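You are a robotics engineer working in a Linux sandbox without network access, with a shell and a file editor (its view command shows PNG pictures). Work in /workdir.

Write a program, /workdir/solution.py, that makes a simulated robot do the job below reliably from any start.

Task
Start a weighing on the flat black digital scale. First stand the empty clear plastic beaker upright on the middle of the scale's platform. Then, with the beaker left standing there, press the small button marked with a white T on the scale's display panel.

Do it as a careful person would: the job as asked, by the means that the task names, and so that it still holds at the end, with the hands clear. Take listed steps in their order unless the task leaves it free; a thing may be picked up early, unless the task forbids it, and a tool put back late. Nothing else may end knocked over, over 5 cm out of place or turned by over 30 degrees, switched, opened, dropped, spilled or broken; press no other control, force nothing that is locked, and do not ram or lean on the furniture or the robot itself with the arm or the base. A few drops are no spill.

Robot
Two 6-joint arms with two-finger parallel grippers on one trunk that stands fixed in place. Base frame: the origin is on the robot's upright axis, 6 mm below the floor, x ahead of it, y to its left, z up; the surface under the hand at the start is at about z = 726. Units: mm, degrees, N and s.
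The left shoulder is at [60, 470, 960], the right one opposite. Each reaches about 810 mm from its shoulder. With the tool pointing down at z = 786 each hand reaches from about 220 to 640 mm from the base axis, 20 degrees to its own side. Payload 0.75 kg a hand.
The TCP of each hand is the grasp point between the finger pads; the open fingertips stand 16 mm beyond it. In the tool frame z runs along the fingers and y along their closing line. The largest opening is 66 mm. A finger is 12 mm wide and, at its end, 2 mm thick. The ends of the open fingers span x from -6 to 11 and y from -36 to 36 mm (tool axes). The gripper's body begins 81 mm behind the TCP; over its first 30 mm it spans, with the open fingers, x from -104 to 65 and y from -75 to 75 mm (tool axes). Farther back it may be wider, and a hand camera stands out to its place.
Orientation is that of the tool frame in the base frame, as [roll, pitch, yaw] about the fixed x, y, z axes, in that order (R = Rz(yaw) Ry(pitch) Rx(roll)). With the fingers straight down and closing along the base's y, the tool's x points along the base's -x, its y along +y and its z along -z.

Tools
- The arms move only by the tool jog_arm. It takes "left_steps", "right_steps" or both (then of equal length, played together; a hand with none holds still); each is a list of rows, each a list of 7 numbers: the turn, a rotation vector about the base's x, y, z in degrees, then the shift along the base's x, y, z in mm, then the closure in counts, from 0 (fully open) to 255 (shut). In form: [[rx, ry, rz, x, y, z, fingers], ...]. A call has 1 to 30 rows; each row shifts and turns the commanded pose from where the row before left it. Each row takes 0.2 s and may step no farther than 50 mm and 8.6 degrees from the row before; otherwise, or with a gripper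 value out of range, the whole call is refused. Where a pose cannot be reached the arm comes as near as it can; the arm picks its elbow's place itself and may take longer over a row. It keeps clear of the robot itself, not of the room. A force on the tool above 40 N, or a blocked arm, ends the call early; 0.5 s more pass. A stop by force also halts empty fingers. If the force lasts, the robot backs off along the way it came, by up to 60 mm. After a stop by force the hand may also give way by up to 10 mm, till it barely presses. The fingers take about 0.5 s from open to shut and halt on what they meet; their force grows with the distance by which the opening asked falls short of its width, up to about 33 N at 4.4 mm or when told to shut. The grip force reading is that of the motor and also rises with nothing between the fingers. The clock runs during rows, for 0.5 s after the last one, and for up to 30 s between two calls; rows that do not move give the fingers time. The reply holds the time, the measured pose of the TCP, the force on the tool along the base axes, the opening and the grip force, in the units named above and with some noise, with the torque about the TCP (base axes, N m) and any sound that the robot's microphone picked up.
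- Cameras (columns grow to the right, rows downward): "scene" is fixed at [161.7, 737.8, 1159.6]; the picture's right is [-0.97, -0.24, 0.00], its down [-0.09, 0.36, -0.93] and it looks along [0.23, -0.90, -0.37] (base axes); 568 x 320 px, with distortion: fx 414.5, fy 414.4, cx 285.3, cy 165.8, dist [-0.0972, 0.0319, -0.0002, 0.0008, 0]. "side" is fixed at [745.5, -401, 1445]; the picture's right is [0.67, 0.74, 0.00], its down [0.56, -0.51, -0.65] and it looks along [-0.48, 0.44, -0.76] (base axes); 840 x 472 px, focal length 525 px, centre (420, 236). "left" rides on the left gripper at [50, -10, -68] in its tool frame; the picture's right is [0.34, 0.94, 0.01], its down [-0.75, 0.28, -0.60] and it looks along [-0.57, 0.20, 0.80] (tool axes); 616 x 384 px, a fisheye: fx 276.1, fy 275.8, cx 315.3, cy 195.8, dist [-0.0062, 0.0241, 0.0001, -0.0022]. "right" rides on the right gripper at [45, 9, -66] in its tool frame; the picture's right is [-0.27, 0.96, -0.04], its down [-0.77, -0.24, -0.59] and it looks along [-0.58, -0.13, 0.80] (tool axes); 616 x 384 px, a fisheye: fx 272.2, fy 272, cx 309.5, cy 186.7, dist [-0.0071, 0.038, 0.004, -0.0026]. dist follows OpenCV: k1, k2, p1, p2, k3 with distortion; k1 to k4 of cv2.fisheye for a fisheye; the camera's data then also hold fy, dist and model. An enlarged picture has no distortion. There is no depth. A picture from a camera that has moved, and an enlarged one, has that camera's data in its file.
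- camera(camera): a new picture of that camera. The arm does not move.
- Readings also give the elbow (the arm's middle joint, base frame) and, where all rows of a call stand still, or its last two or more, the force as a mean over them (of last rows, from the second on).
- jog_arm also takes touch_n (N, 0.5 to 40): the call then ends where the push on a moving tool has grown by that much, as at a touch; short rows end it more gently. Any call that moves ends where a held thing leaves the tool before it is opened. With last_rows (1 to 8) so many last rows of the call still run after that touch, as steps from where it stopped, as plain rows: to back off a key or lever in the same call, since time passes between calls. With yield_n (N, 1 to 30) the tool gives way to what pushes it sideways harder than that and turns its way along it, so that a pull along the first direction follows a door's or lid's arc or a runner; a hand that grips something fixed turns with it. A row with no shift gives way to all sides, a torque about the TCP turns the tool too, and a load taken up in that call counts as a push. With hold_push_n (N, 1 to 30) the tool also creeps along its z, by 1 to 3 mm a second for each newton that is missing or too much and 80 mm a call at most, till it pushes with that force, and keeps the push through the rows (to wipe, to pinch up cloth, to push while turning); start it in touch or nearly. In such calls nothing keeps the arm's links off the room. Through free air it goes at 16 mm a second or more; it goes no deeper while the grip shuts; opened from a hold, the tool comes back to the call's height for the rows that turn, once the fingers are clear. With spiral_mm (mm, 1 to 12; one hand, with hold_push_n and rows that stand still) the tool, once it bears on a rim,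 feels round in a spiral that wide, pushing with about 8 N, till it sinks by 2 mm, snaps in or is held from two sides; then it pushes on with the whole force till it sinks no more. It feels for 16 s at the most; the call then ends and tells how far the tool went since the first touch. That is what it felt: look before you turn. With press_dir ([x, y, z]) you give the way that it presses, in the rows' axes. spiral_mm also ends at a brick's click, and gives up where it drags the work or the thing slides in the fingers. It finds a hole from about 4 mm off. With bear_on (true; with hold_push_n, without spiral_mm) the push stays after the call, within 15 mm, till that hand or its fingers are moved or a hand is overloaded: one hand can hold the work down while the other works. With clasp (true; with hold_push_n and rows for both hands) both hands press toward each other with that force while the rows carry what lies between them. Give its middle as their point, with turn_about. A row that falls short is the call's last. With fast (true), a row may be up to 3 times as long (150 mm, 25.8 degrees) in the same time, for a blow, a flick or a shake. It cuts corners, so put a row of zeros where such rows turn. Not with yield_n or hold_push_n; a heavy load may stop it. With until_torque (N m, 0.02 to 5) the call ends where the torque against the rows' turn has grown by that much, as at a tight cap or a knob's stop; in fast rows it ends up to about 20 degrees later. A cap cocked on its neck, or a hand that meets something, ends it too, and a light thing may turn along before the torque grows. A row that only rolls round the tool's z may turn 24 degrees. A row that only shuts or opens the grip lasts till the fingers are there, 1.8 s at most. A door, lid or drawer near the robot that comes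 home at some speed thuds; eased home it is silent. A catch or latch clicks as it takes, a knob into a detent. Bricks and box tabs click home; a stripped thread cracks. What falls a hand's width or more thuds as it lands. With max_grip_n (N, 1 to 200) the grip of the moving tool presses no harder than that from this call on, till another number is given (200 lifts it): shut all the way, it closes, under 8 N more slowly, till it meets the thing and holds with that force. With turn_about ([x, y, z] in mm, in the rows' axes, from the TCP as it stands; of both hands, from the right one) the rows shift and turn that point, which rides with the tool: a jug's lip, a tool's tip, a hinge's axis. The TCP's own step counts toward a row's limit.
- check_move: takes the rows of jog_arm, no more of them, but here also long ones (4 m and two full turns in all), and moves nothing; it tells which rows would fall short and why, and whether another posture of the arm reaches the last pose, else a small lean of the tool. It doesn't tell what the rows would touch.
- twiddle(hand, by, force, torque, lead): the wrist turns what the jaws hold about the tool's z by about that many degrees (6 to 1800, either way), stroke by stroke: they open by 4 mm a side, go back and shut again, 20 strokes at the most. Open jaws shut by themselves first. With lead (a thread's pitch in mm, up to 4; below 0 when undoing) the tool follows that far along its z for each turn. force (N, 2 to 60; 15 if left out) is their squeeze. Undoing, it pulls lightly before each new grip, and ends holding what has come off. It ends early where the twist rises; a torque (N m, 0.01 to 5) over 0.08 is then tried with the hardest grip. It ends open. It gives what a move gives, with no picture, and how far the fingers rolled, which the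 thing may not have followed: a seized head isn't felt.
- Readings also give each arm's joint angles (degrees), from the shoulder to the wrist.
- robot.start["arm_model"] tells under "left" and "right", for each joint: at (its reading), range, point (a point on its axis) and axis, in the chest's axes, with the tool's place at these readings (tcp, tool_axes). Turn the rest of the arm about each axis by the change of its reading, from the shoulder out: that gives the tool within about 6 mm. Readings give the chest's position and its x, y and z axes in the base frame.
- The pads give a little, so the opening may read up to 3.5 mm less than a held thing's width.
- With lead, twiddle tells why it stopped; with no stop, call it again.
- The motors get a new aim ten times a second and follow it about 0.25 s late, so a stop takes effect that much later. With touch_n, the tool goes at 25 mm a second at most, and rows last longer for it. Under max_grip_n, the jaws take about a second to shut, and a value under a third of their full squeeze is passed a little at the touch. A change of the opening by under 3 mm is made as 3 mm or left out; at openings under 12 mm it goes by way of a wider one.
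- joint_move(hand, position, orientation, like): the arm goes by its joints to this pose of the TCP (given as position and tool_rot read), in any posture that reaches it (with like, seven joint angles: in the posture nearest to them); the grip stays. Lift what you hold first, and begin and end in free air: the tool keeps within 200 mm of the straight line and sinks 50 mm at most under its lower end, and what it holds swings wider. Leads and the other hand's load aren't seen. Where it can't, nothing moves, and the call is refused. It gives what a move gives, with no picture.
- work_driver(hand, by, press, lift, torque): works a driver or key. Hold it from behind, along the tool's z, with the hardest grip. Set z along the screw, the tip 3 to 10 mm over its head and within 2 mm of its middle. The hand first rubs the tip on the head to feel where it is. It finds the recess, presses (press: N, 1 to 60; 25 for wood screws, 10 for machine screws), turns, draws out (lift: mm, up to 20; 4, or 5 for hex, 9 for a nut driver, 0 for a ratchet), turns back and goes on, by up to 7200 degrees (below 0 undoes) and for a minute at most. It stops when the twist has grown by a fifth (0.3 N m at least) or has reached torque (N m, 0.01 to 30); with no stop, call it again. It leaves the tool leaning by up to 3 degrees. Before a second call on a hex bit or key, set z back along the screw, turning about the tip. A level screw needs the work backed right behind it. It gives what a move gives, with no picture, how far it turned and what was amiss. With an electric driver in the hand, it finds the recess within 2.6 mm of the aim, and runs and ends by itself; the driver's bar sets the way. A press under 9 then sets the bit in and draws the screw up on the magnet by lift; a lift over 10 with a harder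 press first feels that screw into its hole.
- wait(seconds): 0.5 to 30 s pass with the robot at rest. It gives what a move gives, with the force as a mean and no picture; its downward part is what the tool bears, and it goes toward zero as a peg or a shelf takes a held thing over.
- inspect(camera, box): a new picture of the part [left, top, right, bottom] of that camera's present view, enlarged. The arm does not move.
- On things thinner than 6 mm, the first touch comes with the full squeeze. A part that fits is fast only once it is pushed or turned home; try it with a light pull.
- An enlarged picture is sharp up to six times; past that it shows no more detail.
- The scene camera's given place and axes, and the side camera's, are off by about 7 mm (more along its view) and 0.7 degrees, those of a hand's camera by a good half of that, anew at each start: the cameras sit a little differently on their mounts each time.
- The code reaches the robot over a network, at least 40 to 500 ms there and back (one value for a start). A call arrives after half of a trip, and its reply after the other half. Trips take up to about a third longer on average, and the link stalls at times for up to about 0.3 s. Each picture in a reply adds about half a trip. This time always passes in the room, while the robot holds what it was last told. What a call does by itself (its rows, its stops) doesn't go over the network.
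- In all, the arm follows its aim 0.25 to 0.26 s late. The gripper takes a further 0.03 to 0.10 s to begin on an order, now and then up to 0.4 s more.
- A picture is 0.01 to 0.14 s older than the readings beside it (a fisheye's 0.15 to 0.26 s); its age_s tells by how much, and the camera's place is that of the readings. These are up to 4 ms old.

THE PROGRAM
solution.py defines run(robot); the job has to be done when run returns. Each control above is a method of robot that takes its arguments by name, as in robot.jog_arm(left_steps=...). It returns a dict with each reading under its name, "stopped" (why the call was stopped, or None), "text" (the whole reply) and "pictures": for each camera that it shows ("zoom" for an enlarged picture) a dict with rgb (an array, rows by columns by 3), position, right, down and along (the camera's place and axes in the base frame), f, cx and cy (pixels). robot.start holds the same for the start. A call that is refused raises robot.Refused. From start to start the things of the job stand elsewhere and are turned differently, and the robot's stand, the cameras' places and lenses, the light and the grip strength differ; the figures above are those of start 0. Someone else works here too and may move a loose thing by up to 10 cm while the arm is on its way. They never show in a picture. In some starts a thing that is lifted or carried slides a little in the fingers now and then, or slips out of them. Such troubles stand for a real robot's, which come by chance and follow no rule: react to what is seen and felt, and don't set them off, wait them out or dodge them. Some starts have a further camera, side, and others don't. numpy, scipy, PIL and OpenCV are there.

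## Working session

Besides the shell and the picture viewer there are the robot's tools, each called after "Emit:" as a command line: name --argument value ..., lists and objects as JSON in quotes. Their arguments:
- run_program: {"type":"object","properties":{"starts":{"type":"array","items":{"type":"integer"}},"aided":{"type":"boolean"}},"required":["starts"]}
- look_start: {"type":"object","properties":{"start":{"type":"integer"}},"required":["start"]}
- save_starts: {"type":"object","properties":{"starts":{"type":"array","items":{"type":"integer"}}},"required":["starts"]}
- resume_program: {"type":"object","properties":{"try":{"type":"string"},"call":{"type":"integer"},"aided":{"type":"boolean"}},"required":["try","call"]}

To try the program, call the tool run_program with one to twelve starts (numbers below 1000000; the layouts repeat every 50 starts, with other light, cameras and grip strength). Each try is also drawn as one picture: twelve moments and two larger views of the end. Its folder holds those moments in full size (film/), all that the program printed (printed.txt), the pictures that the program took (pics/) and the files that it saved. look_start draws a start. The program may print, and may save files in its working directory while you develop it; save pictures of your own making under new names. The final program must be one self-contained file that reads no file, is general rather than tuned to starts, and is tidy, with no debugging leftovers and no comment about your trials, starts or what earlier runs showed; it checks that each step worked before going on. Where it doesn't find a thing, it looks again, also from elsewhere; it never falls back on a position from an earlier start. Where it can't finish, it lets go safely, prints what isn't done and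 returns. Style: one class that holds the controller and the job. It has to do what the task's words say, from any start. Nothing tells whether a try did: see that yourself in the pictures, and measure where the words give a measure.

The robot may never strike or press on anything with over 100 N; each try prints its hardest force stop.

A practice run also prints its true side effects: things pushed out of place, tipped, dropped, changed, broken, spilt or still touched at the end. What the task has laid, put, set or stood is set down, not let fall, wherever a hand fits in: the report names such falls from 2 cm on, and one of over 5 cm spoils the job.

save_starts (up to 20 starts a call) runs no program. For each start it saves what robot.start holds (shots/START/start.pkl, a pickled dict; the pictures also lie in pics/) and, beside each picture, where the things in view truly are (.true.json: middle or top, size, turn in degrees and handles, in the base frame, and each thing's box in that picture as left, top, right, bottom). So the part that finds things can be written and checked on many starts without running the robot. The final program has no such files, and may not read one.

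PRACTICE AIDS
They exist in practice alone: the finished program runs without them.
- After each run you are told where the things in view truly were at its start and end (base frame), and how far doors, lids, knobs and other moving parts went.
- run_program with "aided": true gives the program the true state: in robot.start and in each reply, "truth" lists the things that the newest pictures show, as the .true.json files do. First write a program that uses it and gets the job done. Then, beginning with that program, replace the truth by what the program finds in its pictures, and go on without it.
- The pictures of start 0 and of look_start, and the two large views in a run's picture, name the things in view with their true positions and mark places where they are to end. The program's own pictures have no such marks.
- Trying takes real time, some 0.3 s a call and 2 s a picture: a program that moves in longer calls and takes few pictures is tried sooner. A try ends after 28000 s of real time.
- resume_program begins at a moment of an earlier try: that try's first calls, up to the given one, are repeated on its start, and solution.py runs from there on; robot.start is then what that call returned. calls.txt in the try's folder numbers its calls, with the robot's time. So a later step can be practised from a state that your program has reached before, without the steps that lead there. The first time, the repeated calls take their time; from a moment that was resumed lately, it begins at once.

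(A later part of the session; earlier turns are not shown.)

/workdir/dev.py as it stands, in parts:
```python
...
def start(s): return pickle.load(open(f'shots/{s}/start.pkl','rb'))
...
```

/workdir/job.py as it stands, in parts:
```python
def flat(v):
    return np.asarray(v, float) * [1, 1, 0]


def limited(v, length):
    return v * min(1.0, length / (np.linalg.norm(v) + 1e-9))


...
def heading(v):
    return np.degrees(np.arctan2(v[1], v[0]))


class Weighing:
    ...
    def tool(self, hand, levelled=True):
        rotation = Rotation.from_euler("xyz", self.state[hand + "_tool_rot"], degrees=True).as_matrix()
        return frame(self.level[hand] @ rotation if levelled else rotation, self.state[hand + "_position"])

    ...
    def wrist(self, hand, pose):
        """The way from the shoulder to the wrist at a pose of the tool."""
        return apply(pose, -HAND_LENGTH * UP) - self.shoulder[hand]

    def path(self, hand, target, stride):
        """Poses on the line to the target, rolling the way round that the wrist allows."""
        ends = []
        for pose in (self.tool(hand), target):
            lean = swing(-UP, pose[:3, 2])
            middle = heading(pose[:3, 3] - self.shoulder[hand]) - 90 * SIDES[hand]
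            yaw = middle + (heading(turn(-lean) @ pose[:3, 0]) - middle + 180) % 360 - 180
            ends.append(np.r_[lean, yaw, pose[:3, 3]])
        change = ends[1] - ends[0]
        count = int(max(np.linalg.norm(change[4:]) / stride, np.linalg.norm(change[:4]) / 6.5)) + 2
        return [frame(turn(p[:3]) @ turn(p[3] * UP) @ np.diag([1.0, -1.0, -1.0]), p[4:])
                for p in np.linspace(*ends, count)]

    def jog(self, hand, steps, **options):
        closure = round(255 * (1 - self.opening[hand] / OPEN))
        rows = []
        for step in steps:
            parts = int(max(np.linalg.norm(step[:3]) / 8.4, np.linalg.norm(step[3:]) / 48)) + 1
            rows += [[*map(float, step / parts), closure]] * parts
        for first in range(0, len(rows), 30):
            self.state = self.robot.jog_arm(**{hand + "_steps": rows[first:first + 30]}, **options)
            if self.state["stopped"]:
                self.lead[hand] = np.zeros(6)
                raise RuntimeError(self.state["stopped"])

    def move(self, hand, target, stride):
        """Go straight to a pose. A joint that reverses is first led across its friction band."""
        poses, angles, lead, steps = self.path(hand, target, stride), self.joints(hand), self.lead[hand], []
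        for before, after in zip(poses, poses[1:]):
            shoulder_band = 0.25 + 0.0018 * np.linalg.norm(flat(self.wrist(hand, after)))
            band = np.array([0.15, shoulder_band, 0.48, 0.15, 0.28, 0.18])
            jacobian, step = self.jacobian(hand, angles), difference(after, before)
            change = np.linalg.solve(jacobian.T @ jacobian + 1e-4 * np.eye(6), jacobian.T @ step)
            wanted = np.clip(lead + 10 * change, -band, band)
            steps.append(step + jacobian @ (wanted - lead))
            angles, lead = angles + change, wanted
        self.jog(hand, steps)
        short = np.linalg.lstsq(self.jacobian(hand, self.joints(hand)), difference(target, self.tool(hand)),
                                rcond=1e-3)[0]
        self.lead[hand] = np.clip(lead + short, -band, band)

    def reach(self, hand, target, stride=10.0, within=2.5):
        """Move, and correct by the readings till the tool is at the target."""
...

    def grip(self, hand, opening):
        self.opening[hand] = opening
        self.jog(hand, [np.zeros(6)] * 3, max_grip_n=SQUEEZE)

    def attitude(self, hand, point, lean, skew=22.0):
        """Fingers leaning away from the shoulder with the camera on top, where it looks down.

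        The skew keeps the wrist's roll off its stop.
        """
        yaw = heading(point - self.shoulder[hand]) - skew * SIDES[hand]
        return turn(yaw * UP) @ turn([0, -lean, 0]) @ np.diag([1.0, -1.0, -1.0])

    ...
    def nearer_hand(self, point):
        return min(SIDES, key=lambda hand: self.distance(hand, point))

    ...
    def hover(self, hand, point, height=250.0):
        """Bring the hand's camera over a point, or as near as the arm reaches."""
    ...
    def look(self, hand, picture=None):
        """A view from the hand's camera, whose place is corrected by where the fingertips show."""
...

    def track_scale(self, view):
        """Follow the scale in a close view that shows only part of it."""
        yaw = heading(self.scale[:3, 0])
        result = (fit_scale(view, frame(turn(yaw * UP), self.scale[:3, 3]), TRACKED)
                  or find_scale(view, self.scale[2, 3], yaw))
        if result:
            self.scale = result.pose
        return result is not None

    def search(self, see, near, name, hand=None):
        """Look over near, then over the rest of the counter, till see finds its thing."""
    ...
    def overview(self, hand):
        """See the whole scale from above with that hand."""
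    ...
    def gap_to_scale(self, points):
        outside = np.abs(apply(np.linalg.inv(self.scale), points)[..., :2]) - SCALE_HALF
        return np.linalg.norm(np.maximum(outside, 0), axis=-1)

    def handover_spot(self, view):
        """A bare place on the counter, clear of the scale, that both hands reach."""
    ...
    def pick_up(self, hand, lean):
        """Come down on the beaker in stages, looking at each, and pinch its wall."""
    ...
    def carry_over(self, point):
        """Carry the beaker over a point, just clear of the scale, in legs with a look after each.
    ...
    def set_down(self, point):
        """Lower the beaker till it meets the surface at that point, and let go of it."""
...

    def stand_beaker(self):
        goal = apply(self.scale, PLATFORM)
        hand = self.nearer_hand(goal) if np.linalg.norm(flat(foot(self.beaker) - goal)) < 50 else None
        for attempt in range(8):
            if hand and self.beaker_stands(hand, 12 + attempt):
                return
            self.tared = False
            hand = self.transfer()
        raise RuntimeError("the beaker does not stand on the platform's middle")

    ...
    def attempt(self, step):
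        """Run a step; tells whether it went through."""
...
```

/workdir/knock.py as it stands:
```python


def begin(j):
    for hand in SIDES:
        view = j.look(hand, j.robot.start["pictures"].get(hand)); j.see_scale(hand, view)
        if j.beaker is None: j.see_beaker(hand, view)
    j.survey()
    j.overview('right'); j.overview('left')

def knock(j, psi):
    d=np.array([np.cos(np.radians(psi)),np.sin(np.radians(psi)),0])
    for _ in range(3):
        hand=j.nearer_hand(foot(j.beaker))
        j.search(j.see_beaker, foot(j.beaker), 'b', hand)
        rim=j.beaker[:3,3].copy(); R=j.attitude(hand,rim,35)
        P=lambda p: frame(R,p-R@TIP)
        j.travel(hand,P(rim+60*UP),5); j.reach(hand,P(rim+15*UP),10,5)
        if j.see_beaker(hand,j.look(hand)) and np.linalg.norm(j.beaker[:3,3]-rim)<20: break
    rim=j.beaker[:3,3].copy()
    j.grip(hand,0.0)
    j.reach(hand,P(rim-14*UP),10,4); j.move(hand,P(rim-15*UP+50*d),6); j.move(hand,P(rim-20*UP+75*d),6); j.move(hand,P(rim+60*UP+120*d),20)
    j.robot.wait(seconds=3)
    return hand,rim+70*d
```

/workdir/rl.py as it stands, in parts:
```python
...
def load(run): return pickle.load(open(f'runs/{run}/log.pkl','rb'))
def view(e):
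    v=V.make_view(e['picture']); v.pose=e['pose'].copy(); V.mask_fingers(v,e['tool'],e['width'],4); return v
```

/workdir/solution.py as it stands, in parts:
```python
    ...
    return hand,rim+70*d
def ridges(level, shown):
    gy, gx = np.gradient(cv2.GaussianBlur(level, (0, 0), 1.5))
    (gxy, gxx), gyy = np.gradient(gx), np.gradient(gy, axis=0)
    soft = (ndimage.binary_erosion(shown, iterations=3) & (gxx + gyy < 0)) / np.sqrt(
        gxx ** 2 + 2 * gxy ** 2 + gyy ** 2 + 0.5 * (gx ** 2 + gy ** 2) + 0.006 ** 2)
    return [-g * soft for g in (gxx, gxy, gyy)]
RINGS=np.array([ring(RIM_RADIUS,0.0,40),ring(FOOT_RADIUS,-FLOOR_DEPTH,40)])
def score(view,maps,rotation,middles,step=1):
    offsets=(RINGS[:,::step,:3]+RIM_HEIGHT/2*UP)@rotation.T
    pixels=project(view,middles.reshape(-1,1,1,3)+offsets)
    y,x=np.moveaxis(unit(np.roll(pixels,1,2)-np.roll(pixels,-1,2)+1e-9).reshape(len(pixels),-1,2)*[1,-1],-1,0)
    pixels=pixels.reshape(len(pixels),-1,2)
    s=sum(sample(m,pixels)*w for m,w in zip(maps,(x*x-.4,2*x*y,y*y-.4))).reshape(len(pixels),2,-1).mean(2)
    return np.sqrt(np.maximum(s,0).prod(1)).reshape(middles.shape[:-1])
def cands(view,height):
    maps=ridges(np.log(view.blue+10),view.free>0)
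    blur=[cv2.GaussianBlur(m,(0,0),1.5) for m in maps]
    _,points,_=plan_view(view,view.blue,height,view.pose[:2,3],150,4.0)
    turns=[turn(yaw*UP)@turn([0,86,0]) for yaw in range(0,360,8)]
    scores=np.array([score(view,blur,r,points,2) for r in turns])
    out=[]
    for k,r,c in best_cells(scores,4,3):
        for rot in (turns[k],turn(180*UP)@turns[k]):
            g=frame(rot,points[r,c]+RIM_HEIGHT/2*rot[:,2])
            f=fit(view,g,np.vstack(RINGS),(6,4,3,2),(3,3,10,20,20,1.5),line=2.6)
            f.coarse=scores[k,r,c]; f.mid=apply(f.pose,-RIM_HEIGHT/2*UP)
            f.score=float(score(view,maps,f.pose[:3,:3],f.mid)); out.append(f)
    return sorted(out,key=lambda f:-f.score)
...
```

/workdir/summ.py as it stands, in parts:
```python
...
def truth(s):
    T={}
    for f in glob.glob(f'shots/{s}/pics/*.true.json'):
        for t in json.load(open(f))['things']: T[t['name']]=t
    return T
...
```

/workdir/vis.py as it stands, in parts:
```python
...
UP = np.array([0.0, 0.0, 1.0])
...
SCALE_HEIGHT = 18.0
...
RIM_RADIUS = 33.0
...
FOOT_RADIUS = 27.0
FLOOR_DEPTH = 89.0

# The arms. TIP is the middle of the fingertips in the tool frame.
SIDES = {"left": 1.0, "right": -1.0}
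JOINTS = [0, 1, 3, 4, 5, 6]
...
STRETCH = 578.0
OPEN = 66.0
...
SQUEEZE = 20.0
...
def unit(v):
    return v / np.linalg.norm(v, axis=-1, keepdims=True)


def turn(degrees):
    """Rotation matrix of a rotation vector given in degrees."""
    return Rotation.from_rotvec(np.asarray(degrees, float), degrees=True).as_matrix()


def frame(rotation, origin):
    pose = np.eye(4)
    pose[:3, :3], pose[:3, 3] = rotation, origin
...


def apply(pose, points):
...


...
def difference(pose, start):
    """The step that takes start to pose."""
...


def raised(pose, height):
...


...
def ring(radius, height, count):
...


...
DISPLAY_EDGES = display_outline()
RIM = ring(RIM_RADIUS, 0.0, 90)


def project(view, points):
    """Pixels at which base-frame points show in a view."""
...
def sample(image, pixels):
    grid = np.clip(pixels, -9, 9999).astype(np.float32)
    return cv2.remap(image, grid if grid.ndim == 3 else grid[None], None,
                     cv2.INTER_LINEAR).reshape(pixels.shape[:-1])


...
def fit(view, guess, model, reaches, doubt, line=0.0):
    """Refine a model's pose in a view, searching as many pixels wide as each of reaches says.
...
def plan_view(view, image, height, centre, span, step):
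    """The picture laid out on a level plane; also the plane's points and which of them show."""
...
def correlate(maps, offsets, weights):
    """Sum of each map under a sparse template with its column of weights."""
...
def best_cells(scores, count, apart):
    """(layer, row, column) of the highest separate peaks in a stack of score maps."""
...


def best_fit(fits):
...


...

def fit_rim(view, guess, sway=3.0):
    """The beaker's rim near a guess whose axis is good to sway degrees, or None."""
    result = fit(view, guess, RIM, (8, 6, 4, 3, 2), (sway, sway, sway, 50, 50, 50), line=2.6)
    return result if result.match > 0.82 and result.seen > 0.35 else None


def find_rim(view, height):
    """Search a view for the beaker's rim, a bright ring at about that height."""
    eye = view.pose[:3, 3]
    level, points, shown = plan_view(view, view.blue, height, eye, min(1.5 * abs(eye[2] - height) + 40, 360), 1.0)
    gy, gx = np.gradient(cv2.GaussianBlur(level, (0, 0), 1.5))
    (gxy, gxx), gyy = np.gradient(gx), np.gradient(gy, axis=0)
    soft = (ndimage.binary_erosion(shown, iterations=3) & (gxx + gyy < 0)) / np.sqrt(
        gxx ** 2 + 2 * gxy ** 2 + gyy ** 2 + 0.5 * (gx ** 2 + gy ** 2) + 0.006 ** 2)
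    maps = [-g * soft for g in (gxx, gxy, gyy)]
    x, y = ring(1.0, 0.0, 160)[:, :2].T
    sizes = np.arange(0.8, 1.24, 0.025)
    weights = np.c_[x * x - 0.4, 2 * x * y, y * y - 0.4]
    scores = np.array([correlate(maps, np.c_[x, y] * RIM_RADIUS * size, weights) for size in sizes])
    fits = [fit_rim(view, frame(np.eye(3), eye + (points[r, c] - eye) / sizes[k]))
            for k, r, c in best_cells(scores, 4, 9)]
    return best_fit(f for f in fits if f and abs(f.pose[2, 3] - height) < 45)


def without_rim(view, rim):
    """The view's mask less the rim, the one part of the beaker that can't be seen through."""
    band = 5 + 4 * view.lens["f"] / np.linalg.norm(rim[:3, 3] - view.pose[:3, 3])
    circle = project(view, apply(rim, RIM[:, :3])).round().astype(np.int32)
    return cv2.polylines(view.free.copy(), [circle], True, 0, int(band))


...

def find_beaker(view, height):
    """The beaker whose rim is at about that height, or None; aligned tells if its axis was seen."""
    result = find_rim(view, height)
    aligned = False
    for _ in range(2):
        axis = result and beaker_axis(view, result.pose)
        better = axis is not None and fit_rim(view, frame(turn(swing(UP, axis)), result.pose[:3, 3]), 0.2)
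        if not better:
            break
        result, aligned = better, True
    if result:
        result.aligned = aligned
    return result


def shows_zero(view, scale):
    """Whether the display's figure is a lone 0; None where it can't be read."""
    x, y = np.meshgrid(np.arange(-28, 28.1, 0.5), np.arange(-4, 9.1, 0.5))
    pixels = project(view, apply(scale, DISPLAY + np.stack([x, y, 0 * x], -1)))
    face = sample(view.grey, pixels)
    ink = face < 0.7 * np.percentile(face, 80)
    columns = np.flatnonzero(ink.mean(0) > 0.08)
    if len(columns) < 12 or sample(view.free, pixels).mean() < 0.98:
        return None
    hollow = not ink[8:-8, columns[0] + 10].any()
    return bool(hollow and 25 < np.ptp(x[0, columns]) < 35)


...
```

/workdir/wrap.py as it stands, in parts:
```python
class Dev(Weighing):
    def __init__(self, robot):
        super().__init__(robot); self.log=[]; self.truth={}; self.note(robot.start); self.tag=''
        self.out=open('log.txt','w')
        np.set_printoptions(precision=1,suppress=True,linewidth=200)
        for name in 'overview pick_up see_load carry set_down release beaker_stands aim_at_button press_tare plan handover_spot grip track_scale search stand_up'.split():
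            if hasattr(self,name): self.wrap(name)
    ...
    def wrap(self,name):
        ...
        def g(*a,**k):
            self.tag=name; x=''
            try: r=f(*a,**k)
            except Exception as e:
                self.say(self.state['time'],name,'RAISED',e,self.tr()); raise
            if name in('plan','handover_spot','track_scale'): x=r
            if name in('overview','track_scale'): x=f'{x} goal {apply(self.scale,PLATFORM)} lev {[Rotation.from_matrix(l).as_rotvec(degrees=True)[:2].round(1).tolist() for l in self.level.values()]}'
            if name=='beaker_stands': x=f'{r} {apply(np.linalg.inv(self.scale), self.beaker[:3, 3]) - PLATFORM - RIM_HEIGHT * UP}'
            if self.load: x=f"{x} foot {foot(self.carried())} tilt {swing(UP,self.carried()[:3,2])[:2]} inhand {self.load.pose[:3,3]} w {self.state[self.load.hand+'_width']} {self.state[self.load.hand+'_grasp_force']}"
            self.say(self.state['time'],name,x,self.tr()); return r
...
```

Emit:
run_program --starts '[64,56,69,85]' --aided true

```text
start 64: the program crashed; ended at 196 s after 91 calls; force stops 1, the hardest at 42 N; side effects: medicine spoon tipped; beaker tipped; first aid box was pushed out of place; medicine spoon was pushed out of place; ointment was pushed out of place; picture: runs/012_start64/film.png
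truly, at the start (base frame, mm): plastic beaker middle [446.0, 227.0, 776.0], turned 127.0 degrees; kitchen scale pan top [489.0, -71.0, 747.0], turned -97.0 degrees; kitchen scale tare button middle [379.0, -114.0, 749.0], slid to -0.0 (shut 0.0, open 2.0); kitchen scale middle [471.0, -69.0, 738.0], turned -97.0 degrees; plaster pack middle [585.0, 319.0, 735.0], turned -78.0 degrees; tablet strip middle [595.0, 320.0, 743.0], turned -78.0 degrees; sponge middle [497.0, -403.0, 744.0]
truly, at the end (base frame, mm): plastic beaker middle [592.0, 86.0, 760.0], turned -84.0 degrees; kitchen scale pan top [489.0, -71.0, 747.0], turned -97.0 degrees; kitchen scale tare button middle [379.0, -114.0, 749.0], slid to -0.0 (shut 0.0, open 2.0); tube cap middle [662.0, 222.0, 740.0], turned -6.0 degrees; ointment tube middle [666.0, 262.0, 735.0], turned -6.0 degrees; kitchen scale middle [471.0, -69.0, 738.0], turned -97.0 degrees; tablet strip middle [595.0, 320.0, 743.0], turned -78.0 degrees; plaster pack middle [585.0, 319.0, 735.0], turned -78.0 degrees; sponge middle [497.0, -403.0, 744.0]; crepe bandage middle [722.0, 335.0, 751.0]; medicine spoon middle [658.0, 375.0, 741.0], turned -86.0 degrees; vitamin strip middle [665.0, 392.0, 735.0], turned -84.0 degrees; empty foil wrapper middle [688.0, 403.0, 739.0], its own corners [[658.0, 415.0, 737.0], [661.0, 384.0, 740.0], [719.0, 391.0, 740.0], [715.0, 422.0, 736.0]], 100% lying open; antiseptic bottle middle [604.0, 420.0, 745.0], turned 7.0 degrees; bandage roll middle [811.0, 369.0, 741.0]; first-aid box middle [682.0, 433.0, 766.0], turned -83.0 degrees
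truly, parts that move: kitchen scale tare button slides from 0 (shut) to 2 (open) mm: -0 at the start, -0 to -0 on the way, -0 at the end; thermometer button slides from 0 (shut) to 1 (open) mm: -0 at the start, -0 to -0 on the way, -0 at the end
psi 81 yaw 64 top True 0.40 [578.0, 201.0, 760.0] t86 left fwd 34 side 7 -> [556.0, 126.0, 776.0] 0
psi 141 yaw 129 top True 0.37 [482.0, 146.0, 760.0] t86 left fwd 35 side 0 -> [537.0, 78.0, 776.0] 0
Traceback (most recent call last):
  File "solution.py", line 1047, in run
    j.hover(hand,p,z); cs=cands(j.look(hand),j.counter+31); p=cs[0].mid
    ~~~~~~~^^^^^^^^^^
  File "solution.py", line 560, in hover
    self.travel(hand, pose)
    ~~~~~~~~~~~^^^^^^^^^^^^
  File "solution.py", line 524, in travel
    self.reach(hand, target, 30.0, within)
    ~~~~~~~~~~^^^^^^^^^^^^^^^^^^^^^^^^^^^^
  File "solution.py", line 510, in reach
    self.move(hand, target, stride)
    ~~~~~~~~~^^^^^^^^^^^^^^^^^^^^^^
  File "solution.py", line 947, in move
    super().move(hand,target,stride)
    ~~~~~~~~~~~~^^^^^^^^^^^^^^^^^^^^
  File "solution.py", line 502, in move
    self.jog(hand, steps)
    ~~~~~~~~^^^^^^^^^^^^^
  File "solution.py", line 944, in jog
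    try: super().jog(hand,steps,**o)
         ~~~~~~~~~~~^^^^^^^^^^^^^^^^
  File "solution.py", line 489, in jog
    raise RuntimeError(self.state["stopped"])
RuntimeError: stopped in row 3 (left hand): the force on the tool passed its limit at 42 N (the readings are from after the stop); the commanded pose is now the measured one

start 56: the program crashed; ended at 96 s after 46 calls; force stops 1, the hardest at 40 N; side effects: beaker is still touched; picture: runs/012_start56/film.png
truly, at the start (base frame, mm): plastic beaker middle [436.0, 178.0, 757.0], turned -150.0 degrees; kitchen scale pan top [492.0, -59.0, 729.0], turned -91.0 degrees; kitchen scale tare button middle [386.0, -112.0, 730.0], slid to -0.0 (shut 0.0, open 2.0); kitchen scale middle [474.0, -59.0, 720.0], turned -91.0 degrees; plaster pack middle [597.0, 340.0, 717.0], turned -85.0 degrees
truly, at the end (base frame, mm): plastic beaker middle [547.0, 156.0, 758.0], turned -104.0 degrees; kitchen scale pan top [492.0, -59.0, 729.0], turned -91.0 degrees; kitchen scale tare button middle [386.0, -112.0, 730.0], slid to -0.0 (shut 0.0, open 2.0); plaster pack middle [597.0, 340.0, 717.0], turned -85.0 degrees; tablet strip middle [607.0, 340.0, 725.0], turned -85.0 degrees; tube cap middle [673.0, 331.0, 722.0], turned 11.0 degrees; ointment tube middle [665.0, 370.0, 717.0], turned 11.0 degrees; kitchen scale middle [474.0, -59.0, 720.0], turned -91.0 degrees; crepe bandage middle [716.0, 384.0, 733.0]; medicine spoon middle [651.0, 450.0, 718.0], turned -83.0 degrees; sponge middle [506.0, -494.0, 725.0]; antiseptic bottle middle [595.0, 498.0, 727.0], turned 6.0 degrees; bandage roll middle [804.0, 397.0, 723.0]; first-aid box middle [677.0, 505.0, 748.0], turned -85.0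 degrees; bandage roll middle [834.0, 392.0, 724.0]; bottle cap middle [591.0, 541.0, 727.0], turned 6.0 degrees
truly, parts that move: kitchen scale tare button slides from 0 (shut) to 2 (open) mm: -0 at the start, -0 to -0 on the way, -0 at the end; thermometer button slides from 0 (shut) to 1 (open) mm: -0 at the start, -0 to -0 on the way, -0 at the end
Traceback (most recent call last):
  File "solution.py", line 1053, in run
    s+=' '+hook(j)
           ~~~~^^^
  File "solution.py", line 1030, in hook
    for p in poses[1:]: j.move(hand,p,4.0)
                        ~~~~~~^^^^^^^^^^^^
  File "solution.py", line 947, in move
    super().move(hand,target,stride)
    ~~~~~~~~~~~~^^^^^^^^^^^^^^^^^^^^
  File "solution.py", line 502, in move
    self.jog(hand, steps)
    ~~~~~~~~^^^^^^^^^^^^^
  File "solution.py", line 944, in jog
    try: super().jog(hand,steps,**o)
         ~~~~~~~~~~~^^^^^^^^^^^^^^^^
  File "solution.py", line 489, in jog
    raise RuntimeError(self.state["stopped"])
RuntimeError: stopped in row 5 (left hand): the force on the tool passed its limit at 40 N (the readings are from after the stop); the commanded pose is now the measured one

start 69: the program ran to its end; ended at 77 s after 38 calls; force stops 0; side effects: beaker tipped; picture: runs/012_start69/film.png
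truly, at the start (base frame, mm): plastic beaker middle [430.0, 196.0, 767.0], turned 144.0 degrees; kitchen scale pan top [491.0, -68.0, 738.0], turned -104.0 degrees; kitchen scale tare button middle [377.0, -96.0, 740.0], slid to -0.0 (shut 0.0, open 2.0); tablet strip middle [605.0, 305.0, 734.0], turned -105.0 degrees; plaster pack middle [595.0, 309.0, 726.0], turned -106.0 degrees; kitchen scale middle [474.0, -64.0, 729.0], turned -104.0 degrees; tube cap middle [697.0, 317.0, 731.0], turned 6.0 degrees; ointment tube middle [693.0, 356.0, 726.0], turned 6.0 degrees; antiseptic bottle middle [635.0, 489.0, 736.0], turned 0.0 degrees; crepe bandage middle [745.0, 365.0, 742.0]; sponge middle [520.0, -504.0, 735.0]; bottle cap middle [635.0, 532.0, 736.0], turned 0.0 degrees; first-aid box middle [717.0, 489.0, 757.0], turned -90.0 degrees; cut tablet strip middle [667.0, 518.0, 726.0], turned -90.0 degrees; short tablet strip middle [655.0, 547.0, 739.0], turned 90.0 degrees
truly, at the end (base frame, mm): plastic beaker middle [435.0, 241.0, 751.0], turned 154.0 degrees; kitchen scale pan top [491.0, -68.0, 738.0], turned -104.0 degrees; kitchen scale tare button middle [377.0, -96.0, 740.0], slid to -0.0 (shut 0.0, open 2.0); plaster pack middle [595.0, 309.0, 726.0], turned -106.0 degrees; tablet strip middle [605.0, 305.0, 734.0], turned -105.0 degrees; tube cap middle [697.0, 317.0, 731.0], turned 6.0 degrees; kitchen scale middle [474.0, -64.0, 729.0], turned -104.0 degrees; ointment tube middle [693.0, 356.0, 726.0], turned 6.0 degrees; sponge middle [520.0, -504.0, 735.0]; crepe bandage middle [745.0, 365.0, 742.0]; antiseptic bottle middle [635.0, 489.0, 736.0], turned 0.0 degrees; digital thermometer middle [506.0, -598.0, 725.0], turned -90.0 degrees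; thermometer button middle [559.0, -599.0, 730.0], slid to -0.0 (shut 0.0, open 1.0); bottle cap middle [635.0, 532.0, 736.0], turned 0.0 degrees; first-aid box middle [717.0, 489.0, 757.0], turned -90.0 degrees; cut tablet strip middle [667.0, 518.0, 726.0], turned -90.0 degrees
truly, parts that move: kitchen scale tare button slides from 0 (shut) to 2 (open) mm: -0 at the start, -0 to -0 on the way, -0 at the end; thermometer button slides from 0 (shut) to 1 (open) mm: -0 at the start, -0 to -0 on the way, -0 at the end
psi 106 yaw 102 top True 0.23 [429.0, 266.0, 751.0] t86 left fwd 35 side 0 -> [435.0, 241.0, 751.0] 86

start 85: the program ran to its end; ended at 136 s after 73 calls; force stops 0; side effects: beaker tipped; picture: runs/012_start85/film.png
truly, at the start (base frame, mm): plastic beaker middle [439.0, 185.0, 757.0], turned -98.0 degrees; kitchen scale pan top [475.0, -81.0, 729.0], turned -106.0 degrees; kitchen scale tare button middle [360.0, -105.0, 730.0], slid to -0.0 (shut 0.0, open 2.0); kitchen scale middle [458.0, -76.0, 720.0], turned -106.0 degrees; tablet strip middle [581.0, 293.0, 724.0], turned -124.0 degrees; plaster pack middle [573.0, 300.0, 716.0], turned -124.0 degrees; tube cap middle [671.0, 296.0, 722.0], turned 8.0 degrees; ointment tube middle [666.0, 335.0, 717.0], turned 8.0 degrees; antiseptic bottle middle [603.0, 467.0, 726.0], turned 2.0 degrees; crepe bandage middle [717.0, 347.0, 732.0]
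truly, at the end (base frame, mm): plastic beaker middle [497.0, 145.0, 742.0], turned -119.0 degrees; kitchen scale pan top [475.0, -81.0, 729.0], turned -106.0 degrees; kitchen scale tare button middle [360.0, -105.0, 730.0], slid to -0.0 (shut 0.0, open 2.0); tablet strip middle [581.0, 293.0, 724.0], turned -124.0 degrees; plaster pack middle [573.0, 300.0, 716.0], turned -124.0 degrees; tube cap middle [671.0, 296.0, 722.0], turned 8.0 degrees; kitchen scale middle [458.0, -76.0, 720.0], turned -106.0 degrees; ointment tube middle [666.0, 335.0, 717.0], turned 8.0 degrees; crepe bandage middle [717.0, 347.0, 732.0]; sponge middle [493.0, -535.0, 725.0]; antiseptic bottle middle [603.0, 467.0, 726.0], turned 2.0 degrees; bandage roll middle [806.0, 354.0, 723.0]; first-aid box middle [685.0, 469.0, 748.0], turned -88.0 degrees; digital thermometer middle [515.0, -625.0, 716.0], turned -88.0 degrees; cut tablet strip middle [634.0, 497.0, 716.0], turned -88.0 degrees; bandage roll middle [835.0, 348.0, 723.0]
truly, parts that move: kitchen scale tare button slides from 0 (shut) to 2 (open) mm: -0 at the start, -0 to -0 on the way, -0 at the end
psi 100 yaw 106 top True 0.23 [501.0, 230.0, 742.0] t86 left fwd 35 side -0 -> [517.0, 146.0, 757.0] 0
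psi 160 yaw 166 top True 0.29 [454.0, 157.0, 742.0] t86 left fwd 35 side 0 -> [497.0, 145.0, 742.0] 86
```

```bash
cd /workdir && g(){ sed -E 's/ P \[.*//' | cut -c1-160; }; tail -12 runs/012_start64/log.txt | g; echo; tail -10 runs/012_start56/log.txt | g; echo; tail -14 runs/012_start69/log.txt | g; echo;  tail -12 runs/012_start85/log.txt | g
```

```text
    . l [509.8 115.3 969.2] [  1.2   1.9   0.9   2.8  -0.2 -12.4] F [17.0, -10.9, -0.7] [ 19.6  43.2 141.6]  | B [537, 78, 776] 0 729
    look 19 left 0.97
171.6 search  | B [537, 78, 776] 0 729
    . l [523.8  85.9 895.4] [-0.2 -0.2 -0.  -2.  -0.1  0.1] F [-13.6, 9.9, 2.1] [ 25.1  32.  134.6]  | B [537, 78, 776] 0 729
    . l [526.3  83.9 850.7] [-0.7 -0.9  0.2  0.5 -2.1  0.4] F [2.3, -1.9, 5.0] [ 31.1  25.6 128.1]  | B [537, 78, 776] 0 729
    look 20 left 0.97
181.6 grip  | B [537, 78, 776] 0 729
    . l [524.2  80.9 823.2] [-0.2 -0.4  0.1 -0.5 -1.   2.2] F [-12.7, 9.6, 3.6] [ 33.3  23.4 125.7]  | B [537, 78, 776] 0 729
    . l [574.8  82.5 818.9] [-0.1  0.2  0.1  0.1 -0.2 -1.1] F [-18.6, 10.7, 4.0] [ 29.3  31.3 128.6]  | B [553, 81, 781] 18 723
    . l [602.   84.3 817.6] [-0.4 -0.1  0.2  2.4  1.1  2.6] F [-18.4, 11.0, 6.5] [ 27.9  35.5 129.5]  | B [568, 81, 782] 32 718
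    . l [646.2  86.  886.7] [ 0.5  0.4  0.2  1.6  2.1 -8.3] F [-26.9, 14.8, 0.5] [ 19.7  57.8 139.8]  | B [592, 86, 760] 86 710
    . l [648.8  87.5 904.3] [ 0.3 -0.  -0.2  2.6  1.5 -6.3] F [-21.0, 12.4, -0.7] [ 18.6  63.6 141.6]  | B [592, 86, 760] 86 710

    . l [470.7 318.2 754.3] [-0.   0.6  0.  -2.1  0.3 -3.6] F [9.2, -0.7, -10.2] [  73.5   29.7 -125.5]  | B [509, 245, 742] 86 692
    . l [472.1 317.8 757.5] [ 0.2  0.2  0.1 -0.7 -0.1 -0.4] F [7.7, 0.4, -10.6] [  73.3   29.4 -125.2]  | B [509, 245, 742] 86 692
    look 11 left 1.00
    . l [487.9 290.8 761.2] [-0.1 -0.8  0.1  3.5 -0.1  3.5] F [-10.1, 2.9, 6.7] [  72.5   28.2 -120.8]  | B [509, 245, 742] 86 692
    . l [490.5 279.7 771.1] [ 0.4 -0.1 -0.2  1.5 -0.3 -2.4] F [-0.8, 0.0, -9.0] [  66.9   28.4 -113.3]  | B [512, 234, 742] 87 692
    . l [498.3 266.2 788.3] [-0.3 -0.3 -0.4  3.7 -0.7  1.3] F [-1.5, 1.2, -9.8] [  63.    29.4 -107.3]  | B [518, 225, 749] 76 692
    . l [506.5 250.8 800.2] [-0.  -0.7 -0.1  5.4 -0.9  2.3] F [-1.2, 0.8, -9.9] [  58.5   29.4 -100.6]  | B [524, 212, 751] 71 692
    . l [513.4 231.9 811.5] [-0.4 -0.8 -0.1  5.2 -3.2  5.8] F [-11.9, 5.7, 4.8] [ 54.9  29.8 -94.4]  | B [528, 203, 757] 59 693
    . l [521.2 215.1 815.7] [-0.5 -0.9 -0.1  5.4 -2.4  5.5] F [-12.9, 5.8, 4.3] [ 51.9  30.1 -89.6]  | B [532, 195, 761] 49 695
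    . l [529.6 197.2 817.4] [-0.3 -0.7  0.2  6.1 -2.2  6. ] F [-13.4, 5.1, 5.4] [ 48.   30.5 -83.4]  | B [536, 186, 763] 39 698

    . l [423.1 351.3 879.7] [-1.7 -0.3  0.3  3.3 -1.5  4.6] F [-11.2, -1.0, 0.9] [50.6 48.6 66.7]  | B [429, 266, 751] 86 706
58.1 grip  | B [429, 266, 751] 86 706
    . l [419. 353. 766.] [-0.2  0.1  0.2 -0.8  0.2  0.9] F [-10.0, 1.9, 6.6] [67.7 37.  43. ]  | B [429, 266, 751] 86 706
    look 9 left 1.00
    . l [427.3 324.1 763.9] [ 0.1 -0.2 -0.1  1.4  0.2 -1. ] F [-8.9, 2.4, 6.4] [69.4 35.1 45.8]  | B [429, 266, 751] 86 706
    . l [429.3 313.  777.3] [ 0.4  0.3  0.1  1.   0.5 -3.4] F [-1.7, 0.5, -9.1] [66.2 35.1 51.9]  | B [429, 259, 751] 86 701
    . l [435.  297.9 795. ] [-0.  -0.2 -0.1  3.7 -0.6  0.7] F [-1.3, 0.1, -10.7] [63.6 35.7 57.2]  | B [430, 246, 755] 80 701
    . l [439.3 282.2 806.4] [-0.2 -0.4 -0.2  4.6 -0.3  1.3] F [0.8, 1.3, -8.9] [62.1 35.7 61.4]  | B [435, 241, 751] 86 701
    . l [444.2 263.8 815.6] [ 0.1 -1.  -0.1  5.8 -1.   2.6] F [0.1, 0.8, -7.9] [60.2 34.7 66.3]  | B [435, 241, 751] 86 701
    . l [449.1 245.5 822.1] [ 0.1 -1.3  0.   6.8 -0.6  4.5] F [-10.6, 4.7, 4.6] [58.7 34.  70.5]  | B [435, 241, 751] 86 701
    . l [453.4 226.9 821.4] [ 0.  -1.   0.3  7.  -0.   2.6] F [-11.2, 5.9, 4.8] [57.7 33.4 74.2]  | B [435, 241, 751] 86 701
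    . l [456.5 207.9 818.9] [ 0.3 -1.1 -0.3  6.1  0.1  2.3] F [-10.6, 5.3, 4.7] [56.4 32.6 77.2]  | B [435, 241, 751] 86 701
    look 10 left 1.00
    . l [458.1 204.1 887.5] [-0.1 -0.5 -0.1  7.7 -3.7  0.9] F [1.1, 0.3, -8.9] [44.9 40.1 92.3]  | B [435, 241, 751] 86 701

    . l [373.6 177.5 757.3] [-0.2  0.2  0.3  1.8  0.1  1.7] F [-4.9, 6.4, 7.8] [-101.4   23.3  135.1]  | B [454, 157, 742] 86 704
    look 16 left 0.99
    . l [403.  166.6 756.8] [-0.4 -0.3  0.2  2.6 -3.4  1.4] F [-8.2, 7.6, 6.8] [-97.7  21.8 128.3]  | B [459, 154, 741] 87 705
    . l [413.5 163.9 770. ] [-0.2 -0.4  0.1  1.8 -3.2 -1.2] F [-0.3, -1.4, -8.9] [-90.4  21.3 119.5]  | B [470, 151, 743] 85 705
    . l [428.6 158.5 786.1] [-0.5 -0.3  0.1  3.1 -5.   1.3] F [-0.5, -0.8, -8.1] [-81.2  20.5 108.5]  | B [487, 146, 742] 85 702
    . l [446.6 153.4 799. ] [-0.7 -0.3 -0.1  5.3 -6.   3.3] F [-2.1, 0.6, -7.5] [-72.2  20.2  97.5]  | B [496, 144, 742] 86 705
    . l [462.6 151.7 809.5] [-0.8 -0.8  0.   3.9 -3.2  6. ] F [-9.1, 8.2, 4.6] [-66.6  20.6  90.3]  | B [497, 145, 742] 86 705
    . l [479.6 148.1 810.1] [-0.4 -0.4  0.2  2.4 -2.   2. ] F [-9.7, 9.3, 5.3] [-59.8  21.2  82.2]  | B [497, 145, 742] 86 705
    . l [498.1 142.4 810.9] [-0.2 -0.2  0.1  1.9 -2.8  1.5] F [-11.0, 9.4, 4.5] [-53.2  22.   74.1]  | B [497, 145, 742] 86 705
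    . l [517.9 138.9 808.1] [-0.2 -0.2  0.1  2.8 -1.4  0.9] F [-10.7, 9.2, 3.9] [-48.6  22.5  68.2]  | B [497, 145, 742] 86 705
    look 17 left 0.99
    . l [520.3 135.8 875.7] [ 0.2 -0.2  0.1  5.2 -4.5 -1.5] F [0.5, 0.7, -8.7] [-35.4  30.5  53.4]  | B [497, 145, 742] 86 705
```

```bash
cd /workdir && python3 - <<'E'
import cv2,numpy as np
a=cv2.imread('runs/012_start64/film.png')[:600]; b=cv2.imread('runs/012_start56/film.png')[600:]
cv2.imwrite('/tmp/o.png',np.vstack([a,b]))
E
tail -3 runs/012_start56/calls.txt; grep -n -A16 -m1 'look 9 ' runs/012_start64/log.txt | sed -E 's/ P \[.*//' | cut -c1-150 | head -8; grep -B4 -m1 'look 9 ' runs/012_start64/log.txt | sed -E 's/ P \[.*//' | cut -c1-150
```

```text
44 92.1 s jog_arm
45 93.8 s jog_arm
46 96.0 s jog_arm
34:    look 9 left 0.97
35-    . l [552.  220.9 889.7] [ 0.2 -0.6 -0.6 -1.  -3.3  8.1] F [-13.0, 3.5, 3.1] [ 35.   25.8 122.8]  | B [578, 201, 760] 86 712
36-    look 10 left 0.97
37-    . l [555.  220.5 908.2] [ 0.   0.1  0.   3.  -0.4 -2.4] F [0.1, -1.4, -9.8] [ 31.5  28.8 126.7]  | B [578, 201, 760] 86 712
38-    . l [615.4 278.  886.3] [-4.6  4.7  0.5  3.6 -1.8 -1.9] F [-30.2, 2.2, 0.0] [39.6 91.  69.6]  | B [578, 201, 760] 86 712
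39-74.9 grip  | B [578, 201, 760] 86 712
40-    . l [615.8 280.8 780.4] [-0.1  0.9  0.8  4.   1.   2.2] F [8.7, -1.2, 20.4] [36.2 74.9 60.5]  | B [578, 201, 760] 86 712
41-    . l [613.3 282.3 778.7] [-0.1 -1.1 -0.8  1.5  2.5  0.5] F [19.1, -2.0, 12.7] [36.2 72.6 57. ]  | B [578, 201, 760] 86 712
    . l [465.3 215.6 818.9] [-0.4  0.  -0.2  1.  -2.6  0.4] F [10.1, -5.6, -7.6] [74.5 18.7 76.2]  | B [470, 181, 782] 21 722
    . l [468.2 241.3 814.5] [-0.7  0.3 -0.2 -0.  -1.6  1. ] F [11.3, -4.7, -9.1] [77.5 21.  69.9]  | B [467, 212, 777] 56 712
    . l [479.4 284.3 894.9] [-1.   0.3  0.1  4.1 -3.1  1.4] F [-0.2, -1.3, -9.3] [52.1 31.6 92.7]  | B [528, 217, 760] 86 710
    . l [463.5 248.9 987.2] [ 0.9 -0.8 -0.4  7.9 -2.2  5.6] F [1.2, 0.7, -7.9] [ 26.2  35.2 131. ]  | B [578, 201, 760] 86 712
    look 9 left 0.97
```

View /tmp/o.png

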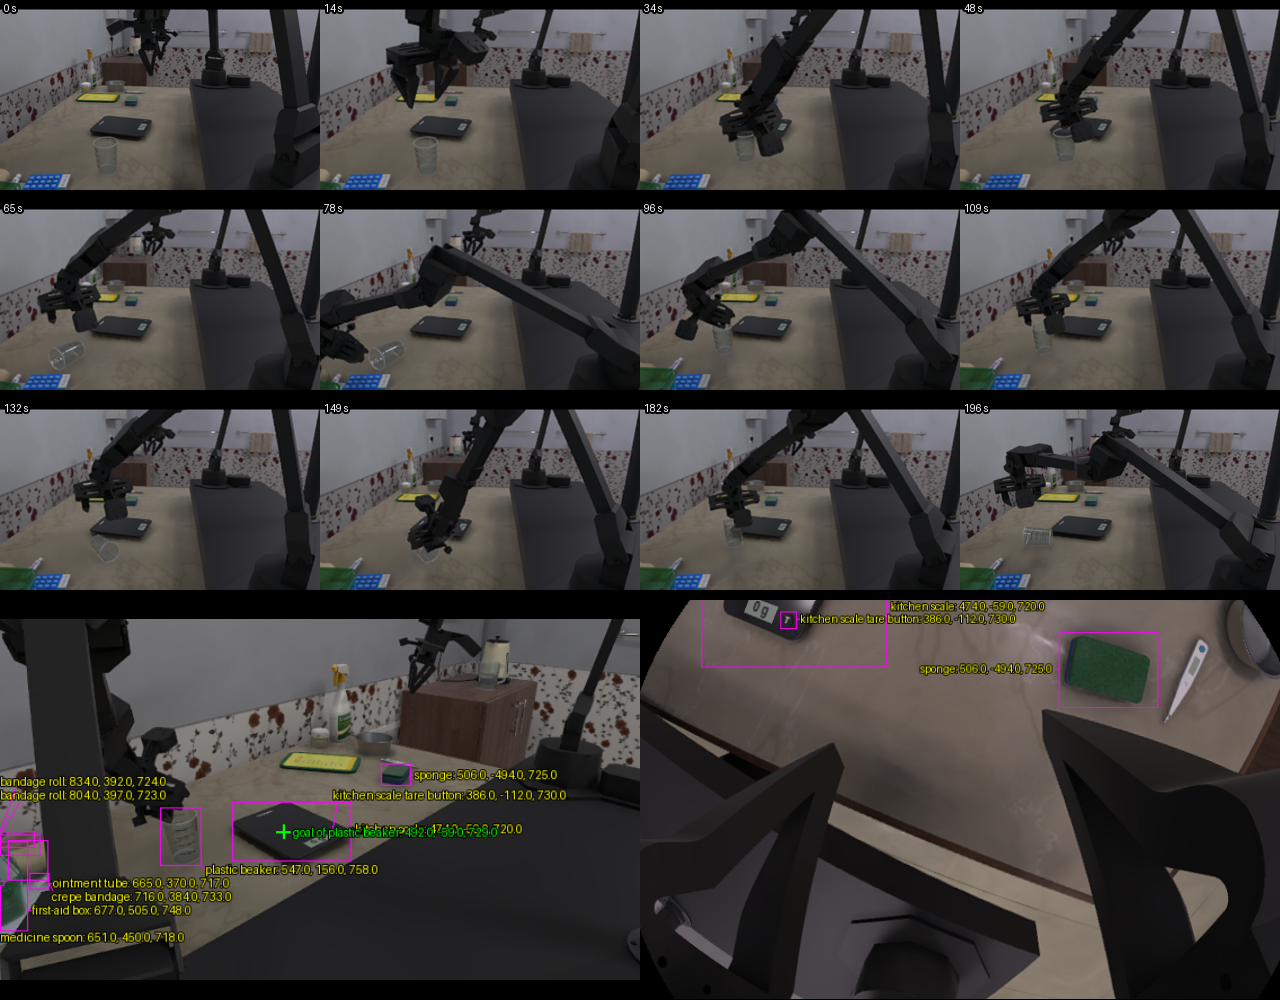

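```bash
cd /workdir && cp vis.py vis_v2.py && cp job.py job_v2.py && python3 - <<'E'
v=open('vis.py').read()
old=v[v.index('def find_rim(view, height):'):v.index('def without_rim(')]
new='''def ridges(level, shown):
    """Three maps that tell how much a bright line runs through each pixel; see ridge_weights."""
    gy, gx = np.gradient(cv2.GaussianBlur(level, (0, 0), 1.5))
    (gxy, gxx), gyy = np.gradient(gx), np.gradient(gy, axis=0)
    soft = (ndimage.binary_erosion(shown, iterations=3) & (gxx + gyy < 0)) / np.sqrt(
        gxx ** 2 + 2 * gxy ** 2 + gyy ** 2 + 0.5 * (gx ** 2 + gy ** 2) + 0.006 ** 2)
    return [-g * soft for g in (gxx, gxy, gyy)]


def ridge_weights(x, y):
    """Weights of the ridge maps for a line with the normal (x, y)."""
    return np.array([x * x - 0.4, 2 * x * y, y * y - 0.4])


def find_rim(view, height, sway):
    """Search a view for the beaker's rim, a bright ring at about that height."""
    eye = view.pose[:3, 3]
    level, points, shown = plan_view(view, view.blue, height, eye, min(1.5 * abs(eye[2] - height) + 40, 360), 1.0)
    maps, circle = ridges(level, shown), ring(1.0, 0.0, 160)[:, :2]
    sizes = np.arange(0.8, 1.24, 0.025)
    scores = np.array([correlate(maps, circle * RIM_RADIUS * size, ridge_weights(*circle.T).T) for size in sizes])
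    fits = [fit_rim(view, frame(np.eye(3), eye + (points[r, c] - eye) / sizes[k]), sway)
            for k, r, c in best_cells(scores, 4, 9)]
    return best_fit(f for f in fits if f and abs(f.pose[2, 3] - height) < 45)


'''
v=v.replace(old,new)
v=v.replace("def fit_rim(view, guess, sway=3.0):","def fit_rim(view, guess, sway):")
v=v.replace("def find_beaker(view, height):","def find_beaker(view, height, sway=3.0):").replace("result = find_rim(view, height)\n","result = find_rim(view, height, sway)\n")
v=v.replace('''def shows_zero(''','''def ends_score(view, maps, rotation, middles):
    """How well the rings of rim and floor both show, for a beaker so turned at each of these places."""
    pixels = project(view, middles.reshape(-1, 1, 1, 3) + (ENDS[:, ::2, :3] - MIDDLE) @ rotation.T)
    y, x = np.moveaxis(unit(np.roll(pixels, 1, 2) - np.roll(pixels, -1, 2) + 1e-9) * [1, -1], -1, 0)
    rings = sum(sample(layer, pixels) * weight for layer, weight in zip(maps, ridge_weights(x, y))).mean(2)
    return np.sqrt(np.maximum(rings, 0).prod(1)).reshape(middles.shape[:-1])


def find_lying_beaker(view, near, span):
    """The pose of the beaker on its side, with its middle within span of near; or None."""
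    maps = ridges(np.log(view.blue + 10), view.free > 0)
    blurred = [cv2.GaussianBlur(layer, (0, 0), 1.5) for layer in maps]
    points = plan_view(view, view.blue, near[2], near, span, 4.0)[1]
    turns = [turn(yaw * UP) @ turn([0, LYING, 0]) for yaw in range(0, 360, 8)]
    fits = []
    for k, r, c in best_cells(np.array([ends_score(view, blurred, t, points) for t in turns]), 4, 3):
        for rotation in (turns[k], turn(180 * UP) @ turns[k]):
            guess = frame(rotation, points[r, c] - rotation @ MIDDLE)
            result = fit(view, guess, np.vstack(ENDS), (8, 6, 4, 3, 2), (3, 3, 10, 20, 20, 4), line=2.6)
            result.score = ends_score(view, maps, result.pose[:3, :3], apply(result.pose, MIDDLE))
            fits.append(result)
    best = max(fits, key=lambda result: result.score, default=None)
    return best.pose if best and best.score > 0.19 and best.match > 0.45 else None


def shows_zero(''')
v=v.replace('''    grid = np.clip(pixels, -9, 9999).astype(np.float32)
    return cv2.remap(image, grid if grid.ndim == 3 else grid[None], None,
                     cv2.INTER_LINEAR).reshape(pixels.shape[:-1])''','''    grid = np.clip(pixels, -9, 9999).astype(np.float32).reshape(len(pixels), -1, 2)
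    return cv2.remap(image, grid, None, cv2.INTER_LINEAR).reshape(pixels.shape[:-1])''')
v=v.replace("FLOOR_DEPTH = 89.0\n","FLOOR_DEPTH = 89.0\nMIDDLE = np.array([0.0, 0.0, -50.0])\nLYING = 86.0  # its tilt when it lies on its side\n")
v=v.replace("RIM = ring(RIM_RADIUS, 0.0, 90)\n","RIM = ring(RIM_RADIUS, 0.0, 90)\nENDS = np.array([ring(RIM_RADIUS, 0.0, 48), ring(FOOT_RADIUS, -FLOOR_DEPTH, 48)])\n")
open('vis.py','w').write(v)

j=open('job.py').read()
j=j.replace("heading(pose[:3, 3] - self.shoulder[hand]) - 90 * SIDES[hand]","heading(pose[:3, 3] - self.shoulder[hand]) - 130 * SIDES[hand]")
j=j.replace('''        rows = []
        for step in steps:
            parts = int(max(np.linalg.norm(step[:3]) / 8.4, np.linalg.norm(step[3:]) / 48)) + 1
            rows += [[*map(float, step / parts), closure]] * parts
''','''        rows = [[*map(float, step), closure] for step in steps]
''')
j=j.replace('''            steps.append(step + jacobian @ (wanted - lead))
''','''            step += jacobian @ (wanted - lead)
            parts = int(max(np.linalg.norm(step[:3]) / 8.4, np.linalg.norm(step[3:]) / 48, abs(change[2]) / 5)) + 1
            steps += [step / parts] * parts
''')
j=j.replace('''    def grip(self, hand, opening):
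        self.opening[hand] = opening
        self.jog(hand, [np.zeros(6)] * 3, max_grip_n=SQUEEZE)''','''    def grip(self, hand, opening, squeeze=SQUEEZE):
        self.opening[hand] = opening
        self.jog(hand, [np.zeros(6)] * 3, max_grip_n=squeeze)''')
j=j.replace('''    def track_scale(self, view):''','''    def see_lying_beaker(self, view, near, span):
        below = self.counter + SCALE_HEIGHT * (self.gap_to_scale(near) == 0)
        pose = find_lying_beaker(view, flat(near) + (below + RIM_RADIUS) * UP, span)
        if pose is not None:
            self.beaker = pose
        return pose is not None

    def track_scale(self, view):''')
j=j.replace('''    def stand_beaker(self):''','''    def clasp_pose(self, hand, back):
        """The open fingers round the lying beaker's middle, or so far back from there.

        The hand comes from the mouth's side if that faces the shoulder, and else from above.
        """
        middle, mouth = apply(self.beaker, MIDDLE), unit(flat(self.beaker[:3, 2]))
        outward = unit(flat(middle - self.shoulder[hand]))
        facing = mouth @ outward < 0
        for share in np.arange(0, 1.1, 0.1):
            along = turn(np.cross(36 * limited(share * outward - facing * mouth, 1.1), UP)) @ -UP
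            closing = unit(np.cross(along, mouth if facing else -mouth))
            rotation = np.c_[np.cross(closing, along), closing, along]
            if np.linalg.norm(self.wrist(hand, frame(rotation, middle - 60 * along))) < STRETCH - 10:
                break
        return frame(rotation, middle - (4 + back) * along)

    def stand_up(self):
        """Take the lying beaker round its middle, and stand it up or lay it mouth toward the shoulder."""
        hand = self.nearer_hand(apply(self.beaker, MIDDLE))
        spot = self.handover_spot(self.overview(hand))
        for back in (130, 110, 60, 60, 60):
            self.reach(hand, self.clasp_pose(hand, back), 20.0, back / 20)
            if not self.see_lying_beaker(self.look(hand), apply(self.beaker, MIDDLE), 50):
                raise RuntimeError("the lying beaker does not show under the hand")
            miss = difference(self.clasp_pose(hand, 60), self.tool(hand))
            if np.linalg.norm(miss[3:]) < 10 and np.linalg.norm(miss[:3]) < 10:
                break
        else:
            raise RuntimeError("the hand did not get over the lying beaker")
        for back in (30, 0):
            self.reach(hand, self.clasp_pose(hand, back), 5.0)
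        self.grip(hand, 0.0, SQUEEZE / 2)
        if self.state[hand + "_width"] < 2 * FOOT_RADIUS - 8:
            raise RuntimeError("the lying beaker is not between the fingers")
        held = np.linalg.inv(self.tool(hand)) @ self.beaker
        rotation = self.attitude(hand, spot, 40)
        if (rotation @ held[:3, 2])[2] < np.cos(np.radians(22)):
            rotation = self.attitude(hand, spot, 0, 180 if held[0, 2] > 0 else 30)
        lowest = (apply(held, np.vstack(ENDS)[:, :3]) @ rotation[2]).min()
        pose = frame(rotation, flat(spot) + (self.counter + 3 - lowest) * UP)
        self.reach(hand, raised(self.tool(hand), self.counter + 100 - self.tool(hand)[2, 3]), 10.0, 6.0)
        self.reach(hand, raised(pose, self.counter + 100 - pose[2, 3]), 14.0, 6.0)
        self.reach(hand, pose, 5.0, 4.0)
        self.grip(hand, OPEN)
        self.move(hand, pose @ frame(np.eye(3), -100 * UP), 8.0)
        self.beaker = pose @ held

    def stand_beaker(self):''')
open('job.py','w').write(j)
E
cat > e6.py <<'E'


def run(robot):
    import pickle
    j=Dev(robot)
    T=lambda: f"{np.array(j.truth['plastic beaker']['centre'],int)}t{j.truth['plastic beaker']['tilt']}"
    try:
        begin(j)
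        first=round(robot.start['left_position'][0]*10)%6
        for psi in np.roll((100,190,340,140,240,290),first)[:4]:
            hand,p=knock(j,psi); j.tag='lying'; s=f'psi {psi}'
            for k in range(3):
                hand=j.nearer_hand(p); j.hover(hand,p); v=j.look(hand); s+=' '+T()
                if j.truth['plastic beaker']['tilt']<30: break
                if not j.see_lying_beaker(v,p,150): s+=' unseen'; p=np.array(j.truth['plastic beaker']['centre']); continue
                s+=f' {hand[0]}{heading(j.beaker[:3,2])%360:.0f}'
                j.attempt(j.stand_up); p=apply(j.beaker,MIDDLE)
            print(s,'end',T())
            if j.truth['plastic beaker']['tilt']>30: break
            j.search(j.see_beaker,p,'b'); hand=j.nearer_hand(p); j.pick_up(hand,35.0)
            q=np.array([440,150,j.load.origin[2]]); j.carry_over(q); j.set_down(q)
    except RuntimeError as e: print('ERR',e)
    finally: pickle.dump(j.log,open('log.pkl','wb'))
E
sed -i "s/search stand_up'/search stand_up see_lying_beaker'/; s/if name in('plan','handover_spot','track_scale'): x=r/if name in('plan','handover_spot','track_scale'): x=r\n            if name=='see_lying_beaker': x=f'{r} {apply(self.beaker,-46*UP)} {heading(self.beaker[:3,2])%360:.0f} {self.beaker[2,2]:.2f}'/" wrap.py
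cat vis.py job.py wrap.py knock.py e6.py > solution.py && python3 -c "import solution"
```

```text
(no output)
```

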